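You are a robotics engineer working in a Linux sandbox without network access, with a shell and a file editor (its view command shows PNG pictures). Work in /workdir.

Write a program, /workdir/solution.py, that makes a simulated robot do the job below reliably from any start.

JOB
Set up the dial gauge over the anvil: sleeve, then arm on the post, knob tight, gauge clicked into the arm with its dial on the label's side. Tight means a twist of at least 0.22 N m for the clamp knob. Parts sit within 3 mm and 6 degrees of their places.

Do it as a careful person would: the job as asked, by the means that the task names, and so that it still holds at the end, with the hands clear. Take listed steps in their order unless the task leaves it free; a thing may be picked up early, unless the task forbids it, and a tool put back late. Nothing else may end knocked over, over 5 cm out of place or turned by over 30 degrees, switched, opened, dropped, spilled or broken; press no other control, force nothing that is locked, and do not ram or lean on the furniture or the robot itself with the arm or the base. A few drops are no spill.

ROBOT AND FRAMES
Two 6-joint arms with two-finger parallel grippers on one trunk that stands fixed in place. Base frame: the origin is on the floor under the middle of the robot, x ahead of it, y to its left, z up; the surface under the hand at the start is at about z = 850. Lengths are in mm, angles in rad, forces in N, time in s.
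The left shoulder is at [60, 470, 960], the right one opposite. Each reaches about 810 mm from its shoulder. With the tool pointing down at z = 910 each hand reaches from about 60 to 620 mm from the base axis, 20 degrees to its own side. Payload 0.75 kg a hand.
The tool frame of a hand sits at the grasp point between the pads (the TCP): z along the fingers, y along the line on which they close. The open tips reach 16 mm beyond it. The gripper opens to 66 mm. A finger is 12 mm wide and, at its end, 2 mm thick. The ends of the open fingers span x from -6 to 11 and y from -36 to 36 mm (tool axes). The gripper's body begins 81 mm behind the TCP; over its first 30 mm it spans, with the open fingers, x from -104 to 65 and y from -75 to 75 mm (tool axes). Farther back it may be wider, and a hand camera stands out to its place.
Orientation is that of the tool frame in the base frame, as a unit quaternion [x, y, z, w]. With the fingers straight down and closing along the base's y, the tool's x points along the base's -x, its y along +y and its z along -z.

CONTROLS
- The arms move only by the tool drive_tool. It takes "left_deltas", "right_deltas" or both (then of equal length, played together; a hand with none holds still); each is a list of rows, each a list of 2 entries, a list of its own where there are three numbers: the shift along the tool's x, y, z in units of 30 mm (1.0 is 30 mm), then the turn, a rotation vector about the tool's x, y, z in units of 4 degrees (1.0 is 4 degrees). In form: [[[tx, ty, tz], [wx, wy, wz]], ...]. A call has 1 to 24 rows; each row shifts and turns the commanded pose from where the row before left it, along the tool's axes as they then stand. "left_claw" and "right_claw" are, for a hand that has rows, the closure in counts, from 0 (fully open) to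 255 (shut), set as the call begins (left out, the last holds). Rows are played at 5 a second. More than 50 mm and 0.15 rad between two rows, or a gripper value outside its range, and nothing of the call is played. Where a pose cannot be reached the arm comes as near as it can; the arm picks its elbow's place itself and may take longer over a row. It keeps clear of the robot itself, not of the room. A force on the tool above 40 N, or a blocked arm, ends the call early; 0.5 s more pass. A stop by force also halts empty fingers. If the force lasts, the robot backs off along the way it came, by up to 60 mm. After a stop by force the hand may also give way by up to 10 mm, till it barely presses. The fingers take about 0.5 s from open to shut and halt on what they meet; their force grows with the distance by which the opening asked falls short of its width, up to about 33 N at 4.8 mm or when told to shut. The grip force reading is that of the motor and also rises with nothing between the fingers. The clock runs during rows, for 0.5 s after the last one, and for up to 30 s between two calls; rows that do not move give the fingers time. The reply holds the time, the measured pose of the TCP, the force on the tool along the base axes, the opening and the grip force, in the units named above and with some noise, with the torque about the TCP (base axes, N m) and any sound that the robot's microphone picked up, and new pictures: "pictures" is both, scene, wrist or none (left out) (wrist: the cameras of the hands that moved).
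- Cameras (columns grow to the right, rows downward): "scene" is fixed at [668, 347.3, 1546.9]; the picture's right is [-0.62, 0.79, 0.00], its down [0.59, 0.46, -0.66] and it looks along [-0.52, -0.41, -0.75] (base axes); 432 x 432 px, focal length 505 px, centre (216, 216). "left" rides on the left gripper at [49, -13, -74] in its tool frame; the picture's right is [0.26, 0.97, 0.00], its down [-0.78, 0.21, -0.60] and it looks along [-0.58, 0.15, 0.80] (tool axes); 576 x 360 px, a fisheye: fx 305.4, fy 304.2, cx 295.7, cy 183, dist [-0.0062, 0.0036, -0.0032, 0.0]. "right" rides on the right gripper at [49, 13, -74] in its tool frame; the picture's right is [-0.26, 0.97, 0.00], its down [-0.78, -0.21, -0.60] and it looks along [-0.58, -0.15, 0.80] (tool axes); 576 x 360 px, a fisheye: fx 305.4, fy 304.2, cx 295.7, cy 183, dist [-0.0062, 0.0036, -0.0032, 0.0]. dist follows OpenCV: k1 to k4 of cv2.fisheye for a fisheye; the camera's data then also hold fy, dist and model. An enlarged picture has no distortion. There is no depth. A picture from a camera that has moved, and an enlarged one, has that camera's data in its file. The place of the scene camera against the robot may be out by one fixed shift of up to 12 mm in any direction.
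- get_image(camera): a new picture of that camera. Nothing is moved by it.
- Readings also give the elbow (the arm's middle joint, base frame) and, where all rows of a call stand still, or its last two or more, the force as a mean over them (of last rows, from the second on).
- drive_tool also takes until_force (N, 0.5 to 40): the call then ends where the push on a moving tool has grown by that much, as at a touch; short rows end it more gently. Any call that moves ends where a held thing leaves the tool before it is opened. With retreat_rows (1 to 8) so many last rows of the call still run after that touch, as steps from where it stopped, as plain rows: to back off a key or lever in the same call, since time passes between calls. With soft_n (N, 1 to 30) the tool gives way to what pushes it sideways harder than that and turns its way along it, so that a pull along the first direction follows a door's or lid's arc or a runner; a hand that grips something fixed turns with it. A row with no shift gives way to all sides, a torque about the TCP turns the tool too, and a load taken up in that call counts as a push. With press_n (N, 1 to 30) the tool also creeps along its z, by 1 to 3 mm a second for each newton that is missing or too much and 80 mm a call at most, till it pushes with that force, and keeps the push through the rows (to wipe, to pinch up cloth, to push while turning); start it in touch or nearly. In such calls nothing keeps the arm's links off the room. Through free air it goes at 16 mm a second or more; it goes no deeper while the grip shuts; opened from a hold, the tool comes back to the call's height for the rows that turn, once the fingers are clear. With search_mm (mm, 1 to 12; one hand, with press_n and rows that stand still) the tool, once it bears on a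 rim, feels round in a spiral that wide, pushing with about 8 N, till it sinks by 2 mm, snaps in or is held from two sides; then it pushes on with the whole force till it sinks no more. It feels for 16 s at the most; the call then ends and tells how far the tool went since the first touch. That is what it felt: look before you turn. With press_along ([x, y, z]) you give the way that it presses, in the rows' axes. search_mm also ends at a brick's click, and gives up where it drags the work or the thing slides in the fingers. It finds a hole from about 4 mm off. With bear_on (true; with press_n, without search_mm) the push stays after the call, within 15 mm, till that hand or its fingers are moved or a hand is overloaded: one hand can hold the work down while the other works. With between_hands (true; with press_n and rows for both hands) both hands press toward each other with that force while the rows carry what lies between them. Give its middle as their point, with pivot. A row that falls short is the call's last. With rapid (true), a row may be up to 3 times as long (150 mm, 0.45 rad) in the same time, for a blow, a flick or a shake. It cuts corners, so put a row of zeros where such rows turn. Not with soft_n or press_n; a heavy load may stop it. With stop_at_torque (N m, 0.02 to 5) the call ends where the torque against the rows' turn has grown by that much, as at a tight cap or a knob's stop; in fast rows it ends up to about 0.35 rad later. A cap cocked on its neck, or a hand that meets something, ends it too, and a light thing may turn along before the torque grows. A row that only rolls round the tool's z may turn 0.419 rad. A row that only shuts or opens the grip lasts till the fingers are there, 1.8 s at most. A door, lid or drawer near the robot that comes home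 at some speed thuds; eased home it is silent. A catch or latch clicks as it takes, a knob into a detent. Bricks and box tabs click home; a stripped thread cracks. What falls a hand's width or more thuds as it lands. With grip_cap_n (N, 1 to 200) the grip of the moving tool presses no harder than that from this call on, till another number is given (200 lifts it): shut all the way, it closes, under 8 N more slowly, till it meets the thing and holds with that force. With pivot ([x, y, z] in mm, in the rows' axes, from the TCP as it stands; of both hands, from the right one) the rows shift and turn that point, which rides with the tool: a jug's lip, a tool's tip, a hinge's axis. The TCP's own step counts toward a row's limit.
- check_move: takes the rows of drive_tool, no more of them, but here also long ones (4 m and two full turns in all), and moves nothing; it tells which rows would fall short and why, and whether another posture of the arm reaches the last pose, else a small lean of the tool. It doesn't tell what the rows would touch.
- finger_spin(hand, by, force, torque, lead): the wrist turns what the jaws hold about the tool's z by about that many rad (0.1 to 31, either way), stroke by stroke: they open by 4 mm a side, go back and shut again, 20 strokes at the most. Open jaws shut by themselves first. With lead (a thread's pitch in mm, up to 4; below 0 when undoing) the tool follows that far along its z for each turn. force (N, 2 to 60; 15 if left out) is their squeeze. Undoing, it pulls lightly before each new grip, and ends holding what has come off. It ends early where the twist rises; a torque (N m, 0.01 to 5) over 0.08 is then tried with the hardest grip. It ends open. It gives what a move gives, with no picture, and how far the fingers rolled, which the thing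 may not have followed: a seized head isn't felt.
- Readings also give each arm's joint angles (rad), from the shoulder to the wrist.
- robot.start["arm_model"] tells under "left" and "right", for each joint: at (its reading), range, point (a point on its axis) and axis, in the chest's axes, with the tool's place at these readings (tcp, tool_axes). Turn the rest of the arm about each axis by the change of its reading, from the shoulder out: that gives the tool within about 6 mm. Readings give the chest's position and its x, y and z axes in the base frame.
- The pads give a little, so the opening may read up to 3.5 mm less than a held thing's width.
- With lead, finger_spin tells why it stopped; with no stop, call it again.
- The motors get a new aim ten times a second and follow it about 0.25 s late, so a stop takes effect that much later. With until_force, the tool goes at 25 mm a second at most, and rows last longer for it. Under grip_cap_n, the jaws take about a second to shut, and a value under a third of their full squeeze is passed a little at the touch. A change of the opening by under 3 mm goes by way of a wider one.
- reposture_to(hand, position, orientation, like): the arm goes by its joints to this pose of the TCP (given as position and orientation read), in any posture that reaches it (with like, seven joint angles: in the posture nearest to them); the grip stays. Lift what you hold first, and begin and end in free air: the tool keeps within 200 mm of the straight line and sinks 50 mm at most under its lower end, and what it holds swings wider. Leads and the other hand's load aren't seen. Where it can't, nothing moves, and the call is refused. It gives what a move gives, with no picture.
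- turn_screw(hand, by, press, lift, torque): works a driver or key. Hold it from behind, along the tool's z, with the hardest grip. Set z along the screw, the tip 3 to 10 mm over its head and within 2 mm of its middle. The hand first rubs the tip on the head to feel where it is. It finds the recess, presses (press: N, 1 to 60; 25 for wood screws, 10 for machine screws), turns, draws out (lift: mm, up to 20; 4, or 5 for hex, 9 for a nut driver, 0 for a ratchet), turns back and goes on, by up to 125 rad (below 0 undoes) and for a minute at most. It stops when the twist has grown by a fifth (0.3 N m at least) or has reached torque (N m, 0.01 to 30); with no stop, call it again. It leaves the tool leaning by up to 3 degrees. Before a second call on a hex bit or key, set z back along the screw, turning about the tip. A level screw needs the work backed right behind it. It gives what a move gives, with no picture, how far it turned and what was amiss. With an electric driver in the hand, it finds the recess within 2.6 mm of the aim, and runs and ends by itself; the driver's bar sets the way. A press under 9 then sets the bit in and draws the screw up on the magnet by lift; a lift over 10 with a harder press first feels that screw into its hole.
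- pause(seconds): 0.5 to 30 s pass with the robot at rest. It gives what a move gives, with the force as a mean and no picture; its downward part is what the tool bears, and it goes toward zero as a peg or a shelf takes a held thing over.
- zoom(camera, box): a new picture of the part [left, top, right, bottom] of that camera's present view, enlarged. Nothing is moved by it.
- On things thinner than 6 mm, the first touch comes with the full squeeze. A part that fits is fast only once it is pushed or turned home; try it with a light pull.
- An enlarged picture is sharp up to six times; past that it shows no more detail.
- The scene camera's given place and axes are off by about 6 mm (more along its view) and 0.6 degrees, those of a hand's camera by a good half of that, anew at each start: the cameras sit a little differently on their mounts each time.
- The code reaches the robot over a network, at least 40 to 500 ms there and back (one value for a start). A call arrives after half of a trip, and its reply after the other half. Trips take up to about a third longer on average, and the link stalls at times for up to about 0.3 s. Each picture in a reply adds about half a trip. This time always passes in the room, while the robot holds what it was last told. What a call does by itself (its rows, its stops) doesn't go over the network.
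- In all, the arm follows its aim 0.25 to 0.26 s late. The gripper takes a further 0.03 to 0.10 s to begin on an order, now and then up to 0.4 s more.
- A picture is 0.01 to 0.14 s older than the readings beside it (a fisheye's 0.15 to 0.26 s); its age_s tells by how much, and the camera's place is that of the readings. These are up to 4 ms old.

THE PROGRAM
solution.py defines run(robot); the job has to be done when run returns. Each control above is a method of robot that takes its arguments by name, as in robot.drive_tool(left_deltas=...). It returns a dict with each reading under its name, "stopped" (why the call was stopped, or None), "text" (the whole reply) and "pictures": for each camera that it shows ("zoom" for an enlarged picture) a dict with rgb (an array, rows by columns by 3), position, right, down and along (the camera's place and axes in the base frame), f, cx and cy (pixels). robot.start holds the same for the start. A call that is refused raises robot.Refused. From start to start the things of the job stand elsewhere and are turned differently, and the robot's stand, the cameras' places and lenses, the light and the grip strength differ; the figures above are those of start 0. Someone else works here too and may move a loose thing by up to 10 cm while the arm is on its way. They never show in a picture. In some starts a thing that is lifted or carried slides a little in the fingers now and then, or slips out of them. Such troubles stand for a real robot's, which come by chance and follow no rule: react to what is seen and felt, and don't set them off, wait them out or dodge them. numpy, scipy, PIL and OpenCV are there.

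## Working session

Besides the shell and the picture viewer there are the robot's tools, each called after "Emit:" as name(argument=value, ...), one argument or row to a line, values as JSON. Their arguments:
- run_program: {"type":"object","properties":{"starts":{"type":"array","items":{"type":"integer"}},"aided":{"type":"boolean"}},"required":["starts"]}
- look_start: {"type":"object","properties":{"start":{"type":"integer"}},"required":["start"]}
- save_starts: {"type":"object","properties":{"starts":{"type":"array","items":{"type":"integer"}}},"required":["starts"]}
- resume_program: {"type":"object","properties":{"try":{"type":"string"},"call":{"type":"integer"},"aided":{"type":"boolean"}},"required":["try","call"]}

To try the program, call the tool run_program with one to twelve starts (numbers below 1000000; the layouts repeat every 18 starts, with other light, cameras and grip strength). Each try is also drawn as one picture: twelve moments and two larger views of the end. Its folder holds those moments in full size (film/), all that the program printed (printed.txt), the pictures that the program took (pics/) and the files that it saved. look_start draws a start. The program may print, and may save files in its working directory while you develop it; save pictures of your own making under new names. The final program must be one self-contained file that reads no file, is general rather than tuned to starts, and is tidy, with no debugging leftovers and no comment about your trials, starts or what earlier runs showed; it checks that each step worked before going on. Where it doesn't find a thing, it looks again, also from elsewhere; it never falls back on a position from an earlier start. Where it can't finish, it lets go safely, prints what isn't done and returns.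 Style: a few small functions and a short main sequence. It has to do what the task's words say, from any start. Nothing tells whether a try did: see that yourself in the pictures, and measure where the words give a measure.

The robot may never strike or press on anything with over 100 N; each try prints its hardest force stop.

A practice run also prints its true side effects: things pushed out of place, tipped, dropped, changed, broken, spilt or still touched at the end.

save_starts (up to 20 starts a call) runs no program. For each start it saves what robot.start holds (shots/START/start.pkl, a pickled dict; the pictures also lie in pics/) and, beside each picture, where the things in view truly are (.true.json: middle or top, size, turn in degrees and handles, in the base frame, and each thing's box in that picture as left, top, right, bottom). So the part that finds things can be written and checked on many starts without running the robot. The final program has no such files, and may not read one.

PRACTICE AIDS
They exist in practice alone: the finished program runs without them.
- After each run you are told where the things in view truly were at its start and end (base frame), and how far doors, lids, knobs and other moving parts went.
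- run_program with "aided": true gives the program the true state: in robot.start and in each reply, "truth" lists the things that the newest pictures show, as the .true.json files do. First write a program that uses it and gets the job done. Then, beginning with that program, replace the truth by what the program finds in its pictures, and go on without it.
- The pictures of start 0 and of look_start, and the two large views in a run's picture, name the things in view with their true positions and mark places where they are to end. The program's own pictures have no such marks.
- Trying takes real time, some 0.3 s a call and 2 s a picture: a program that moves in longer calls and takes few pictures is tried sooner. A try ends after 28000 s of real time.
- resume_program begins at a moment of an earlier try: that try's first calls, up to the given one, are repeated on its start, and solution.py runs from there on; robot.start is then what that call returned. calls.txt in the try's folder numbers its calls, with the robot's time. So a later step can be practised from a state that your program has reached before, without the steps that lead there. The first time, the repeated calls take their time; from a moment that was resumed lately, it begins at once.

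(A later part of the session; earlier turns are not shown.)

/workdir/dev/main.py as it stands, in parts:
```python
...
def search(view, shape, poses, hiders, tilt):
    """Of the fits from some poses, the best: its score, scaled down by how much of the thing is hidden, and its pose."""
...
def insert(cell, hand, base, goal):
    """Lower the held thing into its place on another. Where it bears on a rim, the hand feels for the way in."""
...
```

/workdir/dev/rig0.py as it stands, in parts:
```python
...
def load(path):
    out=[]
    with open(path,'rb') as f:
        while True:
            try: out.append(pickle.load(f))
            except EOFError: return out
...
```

View /workdir/tmp/a.png

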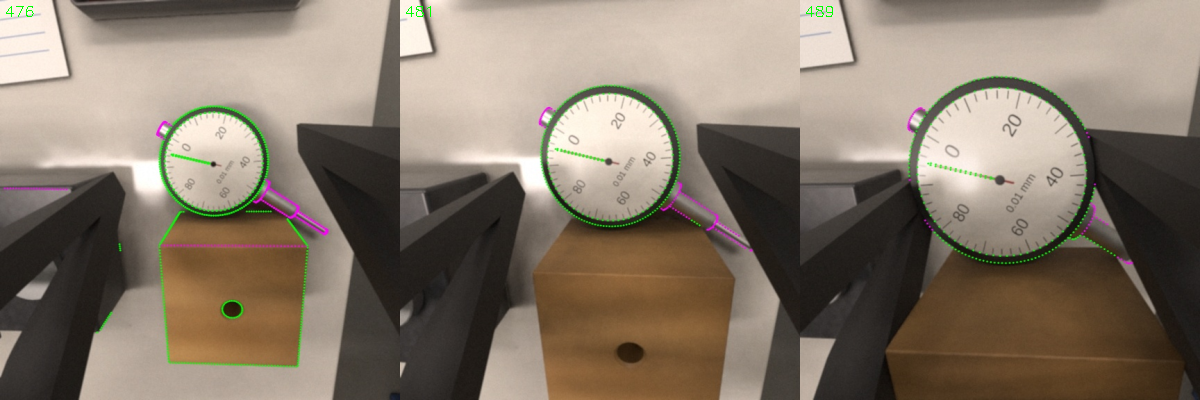

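```bash
cd /workdir; export OMP_NUM_THREADS=1 OPENBLAS_NUM_THREADS=1; for s in 86 87 72; do echo == $s; grep -n -E "swing|SQUARE_ARM|CENTRE_GAUGE|CHECK_CLAMP|TIGHTEN|seated|press_n|RELEASE" runs/037_start$s/out.txt | sed -n '/CHECK_CLAMP/,$p' | cut -c1-250; done
```

```text
== 86
710:[572] CHECK_CLAMP left
717:[575]   swing -3.2 true [404.0, -26.0, 934.0] yaw -91.0 tilt 0 true [406.0, -30.0, 902.0] yaw -88.0 tilt 0 true [513.0, -107.0, 860.0] yaw -45.0 tilt 90
725:[575] SQUARE_ARM
740:[587]   swing -2.9 true [404.0, -26.0, 934.0] yaw -91.0 tilt 0 true [406.0, -30.0, 902.0] yaw -88.0 tilt 0 true [513.0, -107.0, 860.0] yaw -45.0 tilt 90
741:[588]    drive r 8 {'press_n': 14} [408.6 -42.6 944.3] err [ 0.5 -1.6 -0.4] F [-0.8 -0.3 16.3] tq -0.27 w 21.3  
745:[589]   swing -2.9 true [404.0, -26.0, 934.0] yaw -91.0 tilt 0 true [406.0, -30.0, 902.0] yaw -88.0 tilt 0 true [513.0, -107.0, 860.0] yaw -45.0 tilt 90
746:[590]    drive r 8 {'press_n': 14} [408.7 -42.2 944.0] err [ 0.2  0.1 -0.4] F [-5.3 -5.4 18.9] tq -0.43 w 21.4  
750:[591]   swing -2.8 true [404.0, -26.0, 934.0] yaw -91.0 tilt 0 true [406.0, -30.0, 902.0] yaw -88.0 tilt 0 true [513.0, -107.0, 860.0] yaw -45.0 tilt 90
751:[592]    drive r 8 {'press_n': 14} [408.9 -41.0 940.7] err [ 0.2  1.1 -3.2] F [-7.4 -7.2 16.4] tq -0.36 w 21.7  
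755:[593]   swing -2.8 true [404.0, -26.0, 934.0] yaw -91.0 tilt 0 true [406.0, -30.0, 902.0] yaw -88.0 tilt 0 true [513.0, -107.0, 860.0] yaw -45.0 tilt 90
756:[594]    drive r 8 {'press_n': 14} [409.5 -40.4 938.6] err [ 0.5  0.6 -1.8] F [-7.6 -4.8 16.6] tq -0.38 w 22.0  
760:[595]   swing -2.7 true [404.0, -26.0, 934.0] yaw -91.0 tilt 0 true [406.0, -30.0, 902.0] yaw -88.0 tilt 0 true [513.0, -107.0, 860.0] yaw -45.0 tilt 90
761:[596]    drive r 8 {'press_n': 14} [409.8 -39.6 937.2] err [ 0.3  0.6 -1.6] F [-7.5 -5.6 18.3] tq -0.47 w 22.4  
765:[597]   swing -2.6 true [404.0, -26.0, 934.0] yaw -90.0 tilt 0 true [406.0, -30.0, 902.0] yaw -88.0 tilt 0 true [513.0, -107.0, 860.0] yaw -45.0 tilt 90
766:[598]    drive r 8 {'press_n': 14} [409.9 -39.1 936.7] err [ 0.2  0.4 -0.6] F [-4.1 -3.0 19.4] tq -0.47 w 22.8  
770:[599]   swing -2.4 true [404.0, -25.0, 934.0] yaw -90.0 tilt 0 true [406.0, -30.0, 902.0] yaw -88.0 tilt 0 true [513.0, -107.0, 860.0] yaw -45.0 tilt 90
771:[600]    drive r 8 {'press_n': 14} [410.0 -38.8 936.3] err [ 0.2  0.2 -0.2] F [-8.4 -7.3 17.9] tq -0.57 w 23.0  
775:[601]   swing -2.4 true [404.0, -25.0, 934.0] yaw -90.0 tilt 0 true [406.0, -30.0, 902.0] yaw -88.0 tilt 0 true [513.0, -107.0, 860.0] yaw -45.0 tilt 90
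776:[602]    drive r 8 {'press_n': 14} [410.2 -38.3 935.7] err [ 0.2  0.4 -0.7] F [-12.0 -12.0  17.8] tq -0.57 w 23.5  
780:[603]   swing -2.2 true [405.0, -25.0, 934.0] yaw -90.0 tilt 0 true [406.0, -30.0, 902.0] yaw -88.0 tilt 0 true [513.0, -107.0, 860.0] yaw -45.0 tilt 90
781:[604]    drive r 8 {'press_n': 14} [410.6 -37.8 935.4] err [ 0.4  0.2 -0.2] F [-13.7 -11.3  15.0] tq -0.75 w 23.7  
786:[608] TIGHTEN
816:[634] CHECK_CLAMP left
822:[637]   swing -1.8 true [405.0, -25.0, 934.0] yaw -89.0 tilt 0 true [406.0, -30.0, 902.0] yaw -88.0 tilt 0 true [513.0, -107.0, 860.0] yaw -45.0 tilt 90
898:[679]    drive r 22 {'press_n': 4} [ 364.7 -181.1  938.4] err [  1.1   0.4 -53.2] F [3.4 1.1 3.3] tq 0.01 w 54.2  
904:[680] RELEASE right
952:[714]    drive r 22 {'press_n': 4} [403.9 -67.1 984.3] err [  0.6  -1.0 -44.3] F [0.3 2.2 2.3] tq -0.10 w 53.1  
954:[715]    drive r 8 {'press_n': 8, 'search_mm': 3} [403.9 -66.7 974.8] err [ 0.0 -0.0  0.0] F [-2.5 -1.9  0.3] tq 0.07 w 53.1 stopped in row 8 (right hand): it sank and bears again, or is held from two sides; the commanded pose is now the measured
958:[716] CENTRE_GAUGE right
963:[717]   swing -1.5 true [405.0, -25.0, 934.0] yaw -89.0 tilt 0 true [406.0, -30.0, 902.0] yaw -88.0 tilt 0 true [405.0, -64.0, 954.0] yaw -89.0 tilt 0
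964:[718]    drive r 8 {'press_n': 8} [405.5 -65.9 975.2] err [ 0.7  0.2 -0.3] F [-7.7 -6.8  8.7] tq 0.06 w 53.1  
969:[719]   swing -1.6 true [405.0, -25.0, 934.0] yaw -89.0 tilt 0 true [407.0, -30.0, 903.0] yaw -88.0 tilt 0 true [405.0, -64.0, 954.0] yaw -89.0 tilt 0
970:[720]    drive r 8 {'press_n': 8} [405.9 -66.5 975.3] err [ 0.1  0.1 -0.1] F [-10.1  -8.3   8.4] tq -0.22 w 53.1  
975:[721]   swing -1.5 true [405.0, -25.0, 934.0] yaw -89.0 tilt 0 true [407.0, -30.0, 903.0] yaw -88.0 tilt 0 true [405.0, -64.0, 954.0] yaw -89.0 tilt 0
976:[722]    drive r 8 {'press_n': 8} [406.0 -66.2 975.3] err [0.2 0.2 0.1] F [-12.3 -13.5   8.2] tq -0.19 w 53.1  
981:[723]   swing -1.3 true [406.0, -25.0, 934.0] yaw -89.0 tilt 0 true [407.0, -29.0, 903.0] yaw -88.0 tilt 0 true [406.0, -63.0, 954.0] yaw -89.0 tilt 0
982:[724]    drive r 8 {'press_n': 8} [408.1 -66.2 976.1] err [2.4 0.2 0.8] F [-11.7 -11.5   9.5] tq -0.26 w 53.1  
983:[724] RELEASE right
992:[730]   seated True [ 1.0 -0.0 -1.0  0.6  0.7  0.0] true [405.0, -63.0, 954.0] yaw -89.0 tilt 0
== 87
428:[323] CHECK_CLAMP left
435:[326]   swing 0.7 true [456.0, 119.0, 934.0] yaw -90.0 tilt 1 true [455.0, 114.0, 902.0] yaw -90.0 tilt 0 true [352.0, -59.0, 860.0] yaw 58.0 tilt 90
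499:[361]    drive l 22 {'press_n': 4} [447.1  84.2 993.4] err [  0.3  -2.2 -33.5] F [-0.1  2.9  5.4] tq 0.00 w 53.0  
501:[362]    drive l 8 {'press_n': 8, 'search_mm': 3} [447.9  86.6 981.0] err [0.0 0.0 0.0] F [ 0.2 -1.2 -1.8] tq -0.08 w 53.0 stopped in row 8 (left hand): it sank and bears again, or is held from two sides; the commanded pose is now the measured on
503:[363]    drive l 8 {'press_n': 8, 'search_mm': 3} [449.2  87.6 972.4] err [ 0.0 -0.0 -0.0] F [-2.0  1.6  0.2] tq -0.05 w 53.0 stopped in row 8 (left hand): it sank and bears again, or is held from two sides; the commanded pose is now the measured
506:[364] CENTRE_GAUGE left
511:[365]   swing 1.5 true [456.0, 119.0, 934.0] yaw -89.0 tilt 1 true [455.0, 114.0, 902.0] yaw -90.0 tilt 0 true [457.0, 80.0, 953.0] yaw -88.0 tilt 2
512:[366]    drive l 8 {'press_n': 8} [449.3  84.9 969.6] err [-0.2  0.1 -0.5] F [-3.4  5.6  9.4] tq 0.11 w 53.0  
517:[367]   swing 1.6 true [457.0, 119.0, 934.0] yaw -88.0 tilt 1 true [455.0, 114.0, 902.0] yaw -90.0 tilt 0 true [457.0, 80.0, 953.0] yaw -88.0 tilt 1
518:[368]    drive l 8 {'press_n': 8} [448.6  84.5 970.0] err [-0.1  0.1  0.2] F [0.0 1.1 8.5] tq -0.02 w 53.0  
523:[369]   swing 1.7 true [457.0, 119.0, 934.0] yaw -88.0 tilt 1 true [455.0, 114.0, 902.0] yaw -90.0 tilt 0 true [457.0, 80.0, 953.0] yaw -88.0 tilt 1
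524:[370]    drive l 8 {'press_n': 8} [448.8  84.6 970.0] err [-0.2 -0.0 -0.0] F [1.5 0.8 8.6] tq -0.12 w 53.0  
529:[371]   swing 1.8 true [457.0, 119.0, 934.0] yaw -88.0 tilt 1 true [455.0, 114.0, 902.0] yaw -90.0 tilt 0 true [457.0, 80.0, 953.0] yaw -88.0 tilt 1
530:[372]    drive l 8 {'press_n': 8} [448.1  84.6 969.7] err [-0.8 -0.1  0.0] F [ 4.5 -2.2  9.9] tq -0.26 w 53.0  
531:[372] RELEASE left
541:[379]   seated True [ 1.0 -0.9 -2.1  0.3  0.1  0.6] true [457.0, 80.0, 953.0] yaw -88.0 tilt 1
== 72
492:[359] CHECK_CLAMP left
499:[362]   swing -0.1 true [405.0, 23.0, 934.0] yaw -88.0 tilt 1 true [405.0, 18.0, 902.0] yaw -88.0 tilt 0 true [325.0, -14.0, 860.0] yaw -28.0 tilt 90
580:[394]    drive r 22 {'press_n': 4} [ 379.4 -120.0  936.8] err [  1.2  -1.2 -53.7] F [-1.6  0.2  6.4] tq -0.02 w 54.4  
586:[395] RELEASE right
632:[427]    drive r 22 {'press_n': 4} [395.3 -15.5 996.0] err [  1.3  -0.5 -36.2] F [-0.9  1.3  4.1] tq -0.02 w 52.8  
634:[428]    drive r 8 {'press_n': 8, 'search_mm': 3} [394.6 -14.9 976.7] err [0.0 0.0 0.0] F [-0.9  1.5  2.9] tq 0.15 w 52.8 stopped in row 8 (right hand): it sank and bears again, or is held from two sides; the commanded pose is now the measured on
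638:[429] CENTRE_GAUGE right
643:[430]   swing 0.0 true [406.0, 23.0, 934.0] yaw -86.0 tilt 1 true [405.0, 18.0, 902.0] yaw -88.0 tilt 0 true [407.0, -16.0, 953.0] yaw -88.0 tilt 1
644:[430] RELEASE right
653:[436]   seated True [ 1.5 -1.2 -2.0  0.6 -0.7  0.0] true [408.0, -16.0, 953.0] yaw -88.0 tilt 1
```

```bash
cd /workdir; export OMP_NUM_THREADS=1 OPENBLAS_NUM_THREADS=1; cat > tmp/pulls.py <<'E'
import sys,glob,re,numpy as np; sys.path.insert(0,'/workdir/dev')
from rig0 import load
def one(d):
    L=load(d+'/log.pkl'); txt=open(d+'/out.txt').read()
    m=re.search(r'\[(\d+)\] TIGHTEN',txt); c=re.findall(r'\[(\d+)\] CHECK_CLAMP',txt)
    if not(m and c): return ''
    rows=[]; ky=None; tot=0; T={}
    for i in range(int(m[1]),int(c[-1])+1):
        r=L[i][2] or {}; T.update({t['name']:t for t in r.get('truth') or []})
        if not all(k in T for k in('gauge arm','gauge stand','clamp knob')) or L[i][0]!='drive_tool': continue
        k=T['clamp knob']['yaw']-T['gauge stand']['yaw']
        if ky is not None: tot+=-((k-ky+180)%360-180)
        ky=k; side='left' if 'left_deltas' in L[i][1] else 'right'
        rows.append((tot,r[side+'_width'],r[side+'_wrist_torque'][2],i,r.get('heard')))
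    out=[]; st=[]
    for t,w,q,i,h in rows:
        if 27<w<36:
            if tot-t<70: st.append(f'{t-tot:.0f}:{q*100:.0f}'+(h or ''))
        elif st: out.append(' '.join(st[1:])); st=[]
        if str(i) in c: out.append('CHECK')
    return d[-11:]+f' {tot:.0f}\n   '+'\n   '.join(out)
import multiprocessing as mp
with mp.Pool(2) as p:
    for r in p.imap(one,sorted(glob.glob(f'/workdir/runs/{sys.argv[1]}*'))): print(r)
E
python3 tmp/pulls.py 037
```

```text
037_start72 2175
   -60:11 -54:9 -48:8 -42:14 -36:15 -30:13 -24:9 -18:11 -12:33 -9:38 -6:44 -3:43 0:43 1:83
   1:68
   1:62 1:77
   1:60 1:70
   CHECK
037_start73 2213
   -59:19 -53:12 -47:6 -41:13 -35:16 -30:26 -27:29 -24:27 -21:16 -18:12 -15:15 -12:10 -9:15 -6:17
   -1:36 -1:55 -1:68
   -1:52 0:52 0:63 0:72
   1:60 0:52 0:59 0:70
   1:60 1:50 1:55 1:67
   CHECK
   0:70
   CHECK
037_start75 2204
   -63:11 -57:11 -51:12 -45:17 -40:29 -37:25 -34:30 -31:35 -28:34 -25:19 -22:13 -19:11 -16:13
   -10:13 -5:25 -4:52 -4:58 -4:63 -3:63 -3:54 -3:56 -3:53 -3:45 -3:50
   -2:59 -2:61 -2:56 -2:53 -2:48 -2:51 -1:65 -1:61 -1:64
   -1:64 -1:55 0:53 0:56 0:45 0:53 0:66 0:67
   0:56 0:58 0:55 0:55 0:51 0:53 0:60 0:67
   CHECK
   0:65
   CHECK
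037_start77 2218
   -60:10 -54:13 -48:13 -43:20 -37:21 -31:29 -28:36 -25:39 -22:47 -19:15 -15:11 -12:11 -10:10 -7:9
   -1:20 1:69
   2:83
   2:87
   3:82
   CHECK
   0:69
   CHECK
037_start78 2216
   -60:31 -57:30 -54:18 -51:13 -48:9 -47:39 -46:13 -43:16 -40:18
   -34:28 -32:33 -29:33 -26:36 -24:38 -21:12 -18:9 -15:9 -12:11
   -7:13 -2:23 -1:40 -1:45 -1:48 -1:46 -1:30 -1:34 -1:44 0:51 0:21
   0:40 0:39 0:40 0:29 0:41 0:51 0:54 0:47 1:39
   1:40 1:39 1:36 1:30 1:38 1:44 1:55 1:59 1:27
   1:42 1:39 1:41 1:35 2:35 2:44 2:53 2:50 2:42
   CHECK
   0:20 0:42 0:47 0:46 0:45 0:32 0:37 0:44 0:22 0:35
   CHECK
037_start80 2206
   -58:13 -52:16 -46:16 -40:27 -34:35 -31:32 -28:40 -25:41 -22:21 -19:11 -16:12 -13:16 -9:16
   -3:19 0:79
   0:84
   1:79
   1:78
   CHECK
   0:79
   CHECK
037_start82 2201
   
   -60:7 -54:16 -48:17 -42:19 -36:24 -30:15 -24:14 -18:12 -12:46 -10:40 -9:46 -9:44 -8:43 -8:47 -8:41 -8:44 -7:53
   -8:43 -7:54 -7:61 -7:54 -6:40 -6:50 -6:49 -6:58 -5:34
   -5:45 -5:51 -4:58 -4:60 -4:56 -4:53 -3:45 -3:39 -3:41
   -3:46 -3:40 -3:48 -2:52 -2:59 -2:55 -2:48 -2:51 -1:48
   -1:48 -1:46 -1:47 -1:52 -1:54 -1:65 0:56 0:54 0:49
   -1:46 -1:44 -1:40 -1:48 -1:59 0:59 0:51 0:47 0:47
   CHECK
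037_start84 2196
   -64:13 -58:14 -52:14
   -46:15 -40:18 -34:20 -28:21 -23:16 -17:14 -11:15 -6:49 -3:48 -1:72
   -1:66 0:78
   0:70
   0:69 1:84
   CHECK
   0:71
   CHECK
037_start86 2198
   
   -61:11 -55:9 -49:13 -43:13 -37:16 -31:10 -25:7 -19:13 -14:45 -11:52 -9:57 -7:63 -6:50 -5:52 -5:43 -5:46 -5:46
   -6:43 -5:47 -5:49 -5:60 -5:69
   -5:52 -4:42 -4:43 -4:58 -4:60 -4:62 -4:53 -3:51 -3:52
   -3:51 -3:47 -3:39 -3:50 -2:58 -2:69
   -2:48 -2:49 -2:36 -1:41 -1:56 -1:64 -1:61 -1:59 -1:55
   CHECK
   -1:50 -1:36 -1:54 0:59 0:74
   CHECK
037_start87 2176
   -58:10 -52:11 -46:12 -40:11 -34:12 -28:10 -22:14 -16:15 -11:37 -8:41 -5:41 -2:40 0:63 0:62 0:49 0:59 0:75
   0:54 0:70
   0:56 0:70
   0:52 0:69
   CHECK
037_start88 2175
   -61:15 -55:13 -49:14 -43:13 -37:8 -31:10 -25:18 -19:25 -13:32 -10:34 -8:36 -5:43 -2:40 0:64 0:62 0:58 0:50
   0:48 0:41 0:49 0:59 0:68
   0:31 0:48 0:52 0:56 0:58 0:37 0:44 0:40 0:55
   0:45 0:46 0:55 0:62 0:59 0:55 0:52 0:48 0:39
   CHECK
   0:50 0:61 0:59 0:58 1:54 1:49 1:37 1:51 1:56
   CHECK
037_start89 2211
   -63:8 -57:14 -51:9 -45:17 -39:20 -32:21 -27:20
   -21:11 -14:12 -8:25 -5:59 -4:53 -4:46 -4:34 -4:35 -4:35 -3:44 -3:51 -3:48
   -2:48 -3:49 -3:49 -3:44 -3:35 -3:47 -3:53 -2:60 -2:52
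   -2:53 -2:48 -2:48 -2:42 -2:32 -2:45 -2:52 -1:60 -1:53
   -1:50 -1:46 -1:48 -1:44 -1:34 -1:39 -1:48 0:58 0:49
   CHECK
   -1:58 -1:60 0:48 0:45 0:31 0:39 0:49 0:59 0:49
   CHECK
```

```bash
cd /workdir; export OMP_NUM_THREADS=1 OPENBLAS_NUM_THREADS=1; cat > tmp/flip.py <<'E'
import sys,glob,re,numpy as np; sys.path.insert(0,'/workdir/dev')
from rig0 import load
def one(d):
    L=load(d+'/log.pkl'); txt=open(d+'/out.txt').read()
    m=re.search(r'\[(\d+)\] TIGHTEN',txt); c=re.findall(r'\[(\d+)\] CHECK_CLAMP',txt)
    if not(m and c): return ''
    rows=[]; ky=None; tot=0; T={}
    for i in range(int(m[1]),int(c[0])+1):
        r=L[i][2] or {}; N={t['name']:t for t in r.get('truth') or []}; T.update(N)
        if not all(k in T for k in('gauge arm','gauge stand','clamp knob','height sleeve')) or 'clamp knob' not in N: continue
        k=T['clamp knob']['yaw']-T['gauge stand']['yaw']
        if ky is not None: tot+=-((k-ky+180)%360-180)
        ky=k; K=T['clamp knob']
        rows.append((tot,K['centre'][2],K['foot_top_z'][0],T['gauge arm']['tilt'],T['height sleeve']['centre'][2],T['gauge stand']['tilt'],T['gauge stand']['centre'][2]))
    R=np.array(rows,float); out=[]
    for col,vals in((1,(963,961,958,957,956)),(2,(950,944,943))):
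        for v in vals:
            ok=R[:,5]==0
            a=R[(R[:,col]>v)&ok,0]; b=R[(R[:,col]<=v)&ok,0]
            out.append(f"{v}:{a.max() if len(a) else -1:.0f}/{b.min() if len(b) else -1:.0f}")
    return d[-11:]+f' {tot:.0f} '+' '.join(out)+f' sl {R[-1,4]} yaw0 {(ky+tot)%360:.0f}'
import multiprocessing as mp
with mp.Pool(2) as p:
    for r in p.imap(one,sorted(glob.glob('/workdir/runs/037*')+glob.glob('/workdir/runs/032*'))): print(r)
E
python3 tmp/flip.py
```

```text
/032_start4 2185 963:150/180 961:682/712 958:1544/1574 957:1849/1879 956:2171/2174 950:-1/0 944:1711/1741 943:1998/2028 sl 907.0 yaw0 154
032_start43 2160 963:228/150 961:683/712 958:1545/1575 957:1881/1911 956:2144/2147 950:-1/0 944:1683/1713 943:1971/2001 sl 907.0 yaw0 295
032_start45 2176 963:30/232 961:748/810 958:1556/1604 957:1860/1890 956:2153/2159 950:1/0 944:1723/1753 943:1979/2009 sl 907.0 yaw0 30
032_start47 2162 963:121/152 961:693/723 958:1567/1597 957:1838/1868 956:2144/2149 950:-1/0 944:1688/1717 943:1989/2018 sl 907.0 yaw0 104
032_start49 2197 963:109/140 961:698/717 958:1548/1578 957:1836/1866 956:2142/2147 950:-1/0 944:1708/1738 943:1995/2025 sl 907.0 yaw0 181
032_start50 2186 963:109/138 961:679/709 958:1549/1578 957:1847/1877 956:2146/2152 950:-1/0 944:1687/1718 943:1985/2014 sl 907.0 yaw0 64
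032_start54 2217 963:90/209 961:711/741 958:1591/1591 957:1849/1879 956:2157/2163 950:29/-1 944:1741/1771 943:2048/2031 sl 907.0 yaw0 200
032_start55 2194 963:119/149 961:682/712 958:1546/1576 957:1851/1881 956:2144/2150 950:-1/0 944:1684/1713 943:1971/2001 sl 907.0 yaw0 41

032_start60 2204 963:121/151 961:713/743 958:1591/1592 957:1850/1880 956:2157/2163 950:-1/0 944:1742/1771 943:2001/2031 sl 907.0 yaw0 98
032_start66 2175 963:118/147 961:711/741 958:1567/1597 957:1863/1893 956:2158/2164 950:0/0 944:1715/1744 943:1981/2010 sl 907.0 yaw0 323
032_start69 2200 963:119/149 961:710/740 958:1572/1591 957:1849/1879 956:2160/2166 950:-1/-1 944:1711/1741 943:1999/2029 sl 907.0 yaw0 1
037_start72 2175 963:150/210 961:744/774 958:1592/1592 957:1881/1911 956:2163/2166 950:0/0 944:1712/1742 943:1971/2049 sl 907.0 yaw0 221
037_start73 2214 963:137/167 961:691/720 958:1578/1608 957:1856/1886 956:2160/2166 950:0/0 944:1718/1748 943:1993/2023 sl 907.0 yaw0 106
037_start75 2205 963:111/141 961:684/714 958:1553/1582 957:1843/1873 956:2147/2153 950:-1/0 944:1689/1718 943:1981/2010 sl 907.0 yaw0 319
037_start77 2221 963:120/150 961:714/744 958:1595/1595 957:1853/1883 956:2158/2164 950:-1/0 944:1715/1745 943:2003/2032 sl 907.0 yaw0 247
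037_start78 2218 963:117/147 961:707/737 958:1572/1590 957:1847/1876 956:2150/2156 950:-2/0 944:1709/1739 943:1996/2026 sl 907.0 yaw0 109
037_start80 2207 963:111/140 961:692/710 958:1558/1577 957:1846/1877 956:2142/2148 950:-1/0 944:1687/1718 943:1974/2004 sl 907.0 yaw0 326
037_start82 2201 963:111/141 961:694/711 958:1562/1579 957:1848/1878 956:2141/2147 950:-1/0 944:1690/1719 943:1976/2007 sl 907.0 yaw0 40
037_start84 2197 963:106/136 961:691/720 958:1563/1592 957:1838/1867 956:2144/2150 950:-1/0 944:1686/1716 943:1992/1998 sl 907.0 yaw0 311
037_start86 2197 963:109/139 961:692/710 958:1562/1580 957:1845/1876 956:2143/2149 950:-1/0 944:1689/1719 943:1975/2005 sl 907.0 yaw0 75
037_start87 2176 963:120/150 961:715/745 958:1574/1592 957:1848/1878 956:2160/2165 950:-1/0 944:1711/1741 943:1998/2028 sl 907.0 yaw0 36
037_start88 2175 963:120/150 961:712/743 958:1575/1592 957:1850/1880 956:2175/2162 950:0/0 944:1713/1742 943:2000/2030 sl 907.0 yaw0 209
037_start89 2211 963:121/151 961:697/727 958:1575/1605 957:1850/1880 956:2160/2166 950:0/0 944:1727/1727 943:2002/2032 sl 907.0 yaw0 54
```

```bash
cd /workdir; export OMP_NUM_THREADS=1 OPENBLAS_NUM_THREADS=1; cat > tmp/ab.py <<'E'
import sys,glob,re,numpy as np; sys.path.insert(0,'/workdir/dev')
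from rig0 import load
A='032_start4 032_start43 032_start45 032_start47 037_start72 037_start87 037_start88 031_start52'.split()
def one(d):
    L=load(d+'/log.pkl'); txt=open(d+'/out.txt').read()
    m=re.search(r'\[(\d+)\] TIGHTEN',txt); c=re.findall(r'\[(\d+)\] CHECK_CLAMP',txt)
    if not(m and c): return ''
    ls=re.search(r'LONGEST_STROKE.*\n\[\d+\]\s+(.*)',txt)[1]
    T={}; out=[]; heard=[]; tl=[]
    for i in range(0,int(c[0])+1):
        r=L[i][2] or {}; N={t['name']:t for t in r.get('truth') or []}; T.update(N)
        if r.get('heard'): heard.append((i,r['heard']))
        if i==int(m[1]):
            S=T['gauge stand']
            out=[(n.split()[-1],(np.array(T[n]['centre'])-S['centre']).tolist(),T[n]['tilt'],T[n]['foot_top_z'],(T[n]['yaw']-S['yaw'])%360) for n in('height sleeve','gauge arm','clamp knob')]
        if i>int(m[1]) and 'clamp knob' in N: tl.append(N['clamp knob']['tilt'])
    return ('A ' if d.split('/')[-1] in A else 'B ')+d[-11:]+f' {ls} {out} {heard} maxtilt {max(tl)}'.replace('.0','')
import multiprocessing as mp
with mp.Pool(2) as p:
    for r in sorted(p.map(one,sorted(glob.glob('/workdir/runs/037*')+glob.glob('/workdir/runs/032*')))): print(r)
E
python3 tmp/ab.py
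```

```text
A /032_start4 right lean 0 [165 417] [('sleeve', [2, 38, 5], 0, [890, 925], 87), ('arm', [1, 5, 31], 3, [921, 945], 0), ('knob', [1, 38, 62], 0, [950, 977], 154)] [] maxtilt 0
A 032_start43 left lean 0 [255 507] [('sleeve', [0, 38, 5], 0, [890, 925], 223), ('arm', [0, 4, 31], 3, [921, 945], 0), ('knob', [0, 38, 62], 0, [950, 977], 295)] [] maxtilt 1
A 032_start45 left lean 0 [255 507] [('sleeve', [0, 37, 5], 0, [890, 925], 257), ('arm', [0, 4, 31], 3, [921, 945], 0), ('knob', [0, 38, 62], 0, [950, 977], 30)] [] maxtilt 1
A 032_start47 right lean 10 [240 384] [('sleeve', [0, 38, 5], 0, [890, 925], 242), ('arm', [1, 4, 31], 3, [921, 945], 0), ('knob', [0, 38, 62], 0, [950, 977], 104)] [] maxtilt 0
A 037_start72 left lean 0 [270 522] [('sleeve', [0, 37, 5], 0, [890, 925], 73), ('arm', [0, 4, 31], 3, [921, 945], 0), ('knob', [0, 38, 62], 0, [950, 977], 221)] [] maxtilt 1
A 037_start87 left lean 0 [255 507] [('sleeve', [0, 37, 5], 0, [890, 925], 141), ('arm', [0, 4, 31], 3, [921, 945], 0), ('knob', [0, 38, 62], 0, [950, 977], 36)] [] maxtilt 0
A 037_start88 right lean 0 [165 417] [('sleeve', [0, 37, 5], 0, [890, 925], 224), ('arm', [0, 4, 31], 3, [921, 945], 0), ('knob', [0, 38, 62], 0, [950, 977], 209)] [] maxtilt 0
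B 032_start49 right lean 34 [255 357] [('sleeve', [-1, 38, 5], 0, [890, 925], 298), ('arm', [0, 5, 31], 3, [921, 945], 0), ('knob', [0, 38, 62], 0, [950, 977], 181)] [] maxtilt 0
B 032_start50 left lean 26 [345 477] [('sleeve', [0, 38, 5], 0, [890, 925], 239), ('arm', [0, 5, 31], 3, [921, 945], 0), ('knob', [0, 38, 62], 0, [950, 977], 64)] [] maxtilt 0
B 032_start54 left lean 0 [285 537] [('sleeve', [0, 37, 5], 0, [890, 925], 254), ('arm', [0, 4, 31], 3, [921, 945], 0), ('knob', [0, 38, 62], 0, [950, 977], 200)] [(64, 'thud')] maxtilt 1
B 032_start55 right lean 0 [165 417] [('sleeve', [1, 38, 5], 0, [890, 925], 80), ('arm', [1, 4, 31], 3, [921, 945], 0), ('knob', [0, 38, 62], 0, [950, 977], 41)] [(104, 'thud')] maxtilt 0
B 032_start60 left lean 0 [255 507] [('sleeve', [0, 37, 5], 0, [890, 925], 134), ('arm', [0, 4, 31], 3, [921, 945], 0), ('knob', [0, 38, 62], 0, [950, 977], 98)] [] maxtilt 0
B 032_start66 left lean 18 [  0 114] [('sleeve', [-4, 37, 5], 0, [890, 925], 209), ('arm', [-1, 4, 31], 3, [921, 945], 0), ('knob', [-5, 37, 62], 0, [950, 977], 323)] [] maxtilt 0
B 032_start69 left lean 0 [255 507] [('sleeve', [0, 37, 5], 180, [890, 925], 133), ('arm', [0, 4, 31], 3, [921, 945], 0), ('knob', [0, 38, 62], 0, [950, 977], 1)] [(45, 'thud')] maxtilt 0
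B 037_start73 right lean 10 [240 402] [('sleeve', [0, 38, 5], 0, [890, 925], 247), ('arm', [0, 4, 31], 3, [921, 945], 0), ('knob', [0, 38, 62], 0, [950, 977], 106)] [] maxtilt 1
B 037_start75 left lean 26 [345 477] [('sleeve', [3, 38, 5], 0, [890, 925], 135), ('arm', [0, 4, 31], 3, [921, 945], 0), ('knob', [2, 38, 62], 0, [950, 977], 319)] [] maxtilt 0
B 037_start77 left lean 0 [255 507] [('sleeve', [1, 38, 5], 0, [890, 925], 222), ('arm', [1, 4, 31], 3, [921, 945], 0), ('knob', [0, 38, 62], 0, [950, 977], 247)] [] maxtilt 1
B 037_start78 left lean 0 [255 507] [('sleeve', [0, 38, 5], 0, [890, 925], 126), ('arm', [0, 4, 31], 3, [921, 945], 0), ('knob', [0, 38, 62], 0, [950, 977], 109)] [] maxtilt 2
B 037_start80 left lean 34 [  0 102] [('sleeve', [0, 38, 5], 0, [890, 925], 283), ('arm', [-1, 5, 31], 3, [921, 945], 0), ('knob', [-1, 38, 62], 0, [950, 977], 326)] [] maxtilt 0
B 037_start82 left lean 34 [  0 102] [('sleeve', [1, 38, 5], 180, [890, 925], 226), ('arm', [0, 4, 31], 3, [921, 945], 0), ('knob', [0, 38, 62], 0, [950, 977], 40)] [] maxtilt 0
B 037_start84 left lean 18 [  0 102] [('sleeve', [0, 38, 5], 0, [890, 925], 225), ('arm', [0, 4, 31], 3, [921, 945], 0), ('knob', [0, 38, 62], 0, [950, 977], 311)] [] maxtilt 0
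B 037_start86 left lean 18 [  0 102] [('sleeve', [0, 39, 5], 0, [890, 925], 135), ('arm', [0, 4, 31], 3, [921, 945], 0), ('knob', [0, 38, 62], 0, [950, 977], 75)] [] maxtilt 0
B 037_start89 right lean 26 [255 369] [('sleeve', [-4, 37, 5], 0, [890, 925], 359), ('arm', [-1, 4, 31], 3, [921, 945], 0), ('knob', [-4, 38, 62], 0, [950, 977], 54)] [] maxtilt 0
```

```bash
cd /workdir; export OMP_NUM_THREADS=1 OPENBLAS_NUM_THREADS=1; cat > tmp/cross.py <<'E'
import sys,glob,re,numpy as np; sys.path.insert(0,'/workdir/dev')
from rig0 import load
def one(d):
    try: L=load(d+'/log.pkl'); txt=open(d+'/out.txt').read()
    except Exception: return ''
    m=re.search(r'\[(\d+)\] TIGHTEN',txt); c=re.findall(r'\[(\d+)\] CHECK_CLAMP',txt)
    if not(m and c): return ''
    rows=[]; ky=None; tot=0; T={}
    for i in range(int(m[1]),int(c[0])+1):
        r=L[i][2] or {}; N={t['name']:t for t in r.get('truth') or []}; T.update(N)
        if not all(k in T for k in('gauge arm','gauge stand','clamp knob')) or L[i][0]!='drive_tool': continue
        k=T['clamp knob']['yaw']-T['gauge stand']['yaw']
        if ky is not None: tot+=-((k-ky+180)%360-180)
        ky=k; side='left' if 'left_deltas' in L[i][1] else 'right'
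        rows.append((tot,r[side+'_width'],r[side+'_wrist_torque'][2],T['clamp knob']['centre'][2],k%45,T['gauge arm']['yaw']-T['gauge stand']['yaw']))
    R=np.array(rows); x=R[R[:,3]<=956][0,0]; out=[]; last=None
    for t,w,q,z,ph,a in rows:
        if -20<t-x<32:
            if 27<w<36:
                if t!=last: out.append(f'{t-x:.0f}({ph:.0f}):{q*100:.0f}'+('^' if z>956 else ''))
                last=t
            elif out and out[-1]!='|': out.append('|')
    return d[-11:]+f' x{x:.0f} end+{tot-x:.0f} '+' '.join(out)
import multiprocessing as mp
with mp.Pool(2) as p:
    for r in p.imap(one,sorted(sum((glob.glob(f'/workdir/runs/{x}*') for x in ('031','032','037')),[]))): print(r)
E
python3 tmp/cross.py
```

```text
031_start36 x2159 end+59 -18(39):14^ -12(33):13^ -6(27):21^ 0(21):29 3(18):32 6(15):36 9(12):12 12(9):16 15(6):22 18(3):16 21(0):25 24(42):25 | 29(37):35
031_start38 x2162 end+37 -18(3):12^ -12(42):13^ -6(36):9^ 0(30):12 5(25):11 11(19):14 17(13):12 23(7):29 26(4):35 29(1):38 31(44):45
031_start39 x2163 end+56 -18(37):9^ -12(31):9^ -7(26):10^ 0(19):14 5(14):14 11(8):17 | 12(7):12 18(1):20 24(40):29 27(37):34 30(34):41
031_start43 x2163 end+60 -18(41):8^ -12(35):8^ -6(29):12^ 0(23):11 6(17):8 12(11):12 18(5):23 24(44):30 27(41):28 30(38):37
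031_start44 x2162 end+40 -18(3):11^ -13(43):10^ -6(36):9^ 0(30):13 6(24):11 12(18):14 18(12):14 23(7):27 29(1):37

031_start46 x2150 end+57 -19(44):13^ -13(38):15^ -7(32):17^ 0(25):11 6(19):14 12(13):21 17(8):23 23(2):32 26(44):34 29(41):37 31(39):37
031_start47 x2166 end+35 -19(12):11^ -12(5):11^ -6(44):12^ 0(38):12 6(32):22 11(27):12 18(20):14 24(14):13 29(9):41


031_start52 x2165 end+9 -19(39):11^ -13(33):17^ -7(27):25^ -3(23):32^ 0(20):35 3(17):35 6(14):43 9(11):39 |
031_start53 x2166 end+51 -18(33):9^ -12(27):14^ -6(21):11^ 0(15):14 6(9):19 12(3):19 18(42):27 24(36):38 26(34):38 29(31):38
/032_start4 x2174 end+11 -15(20):15^ -9(14):15^ -3(8):28^ 0(5):31 3(2):37 5(0):40 8(42):41 11(39):52 |
032_start43 x2147 end+13 -15(8):10^ -9(2):10^ -3(41):30^ 0(38):29 3(35):34 6(32):40 9(29):42 12(26):40 13(25):57 |
032_start45 x2159 end+17 -18(4):16^ -11(42):12^ -6(37):13^ 0(31):27 6(25):37 9(22):40 12(19):41 15(16):43 17(14):64 |
032_start47 x2149 end+13 -17(42):14^ -11(36):11^ -5(30):25^ 0(25):33 3(22):37 6(19):42 9(16):42 12(13):42 13(12):58 |
032_start49 x2147 end+50 -18(32):12^ -11(25):14^ -5(19):26^ 0(14):13 7(7):14 | 8(6):9 14(0):24 20(39):26 26(33):25
032_start50 x2152 end+34 -18(0):11^ -13(40):10^ -6(33):7^ 0(27):12 6(21):10 11(16):16 18(9):23 | 23(4):35 26(1):37 29(43):45 31(41):49
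032_start54 x2163 end+54 -18(35):12^ -12(29):21^ -6(23):25^ 0(17):30 2(15):33 5(12):42 9(8):17 12(5):20 15(2):21 18(44):25 21(41):29 23(39):31 | 24(38):18 29(33):36
032_start55 x2150 end+44 -18(24):9^ -12(18):10^ -6(12):15^ 0(6):6 6(0):13 12(39):18 18(33):18 24(27):13 30(21):9

032_start60 x2163 end+41 -18(23):11^ -12(17):17^ -6(11):10^ 0(5):10 6(44):16 12(38):19 18(32):20 24(26):8 30(20):11
032_start66 x2164 end+11 -18(22):16^ -12(16):14^ -6(10):15^ 0(4):14 6(43):14 11(38):65 |
032_start69 x2166 end+34 -18(13):14^ -12(7):16^ -6(1):11^ 0(40):17 6(34):18 12(28):17 18(22):11 24(16):16 30(10):25
037_start72 x2166 end+9 -15(5):9^ -9(44):11^ -3(38):33^ 0(35):38 3(32):44 6(29):43 9(26):43 10(25):83 | 9(26):3 10(25):68 | 9(26):7 10(25):62 | 9(26):2 10(25):60 |
037_start73 x2166 end+48 -18(28):13^ -12(22):19^ -6(16):12^ 0(10):6 6(4):13 12(43):16 17(38):26 20(35):29 23(32):27 26(29):16 29(26):12
037_start75 x2153 end+52 -18(29):12^ -12(23):11^ -6(17):11^ 0(11):12 6(5):17 11(0):29 14(42):25 17(39):30 20(36):35 23(33):34 26(30):19 29(27):13
037_start77 x2164 end+57 -18(36):9^ -13(31):14^ -6(24):10^ 0(18):13 6(12):13 11(7):20 17(1):21 23(40):29 26(37):36 29(34):39
037_start78 x2156 end+62 -17(40):10^ -11(34):12^ -6(29):20^ 0(23):31 3(20):30 6(17):18 9(14):13 12(11):9 13(10):39 14(9):13 17(6):16 20(3):18 | 26(42):28 28(40):33 31(37):33
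037_start80 x2148 end+59 -19(42):11^ | -18(41):-5^ -12(35):12^ -6(29):16^ 0(23):13 6(17):16 12(11):16 18(5):27 24(44):35 27(41):32 30(38):40
037_start82 x2147 end+54 -19(27):11^ -13(21):14^ | -12(20):5^ -6(14):7^ 0(8):16 6(2):17 12(41):19 18(35):24 24(29):15 30(23):14
037_start84 x2150 end+47 -18(24):13^ -12(18):14^ -6(12):14^ | 0(6):15 6(0):18 12(39):20 18(33):21 23(28):16 29(22):14
037_start86 x2149 end+48 -18(14):13^ | -12(8):11^ -6(2):9^ 0(41):13 6(35):13 12(29):16 18(23):10 24(17):7 30(11):13
037_start87 x2165 end+11 -17(3):10^ -11(42):14^ -5(36):15^ 0(31):37 3(28):41 6(25):41 9(22):40 11(20):63 |
037_start88 x2162 end+13 -18(0):10^ -12(39):18^ -6(33):25^ 0(27):32 3(24):34 5(22):36 8(19):43 11(16):40 13(14):64 |
037_start89 x2166 end+45 -18(21):8^ -12(15):14^ -6(9):9^ 0(3):17 6(42):20 13(35):21 18(30):20 | 24(24):11 31(17):12
```

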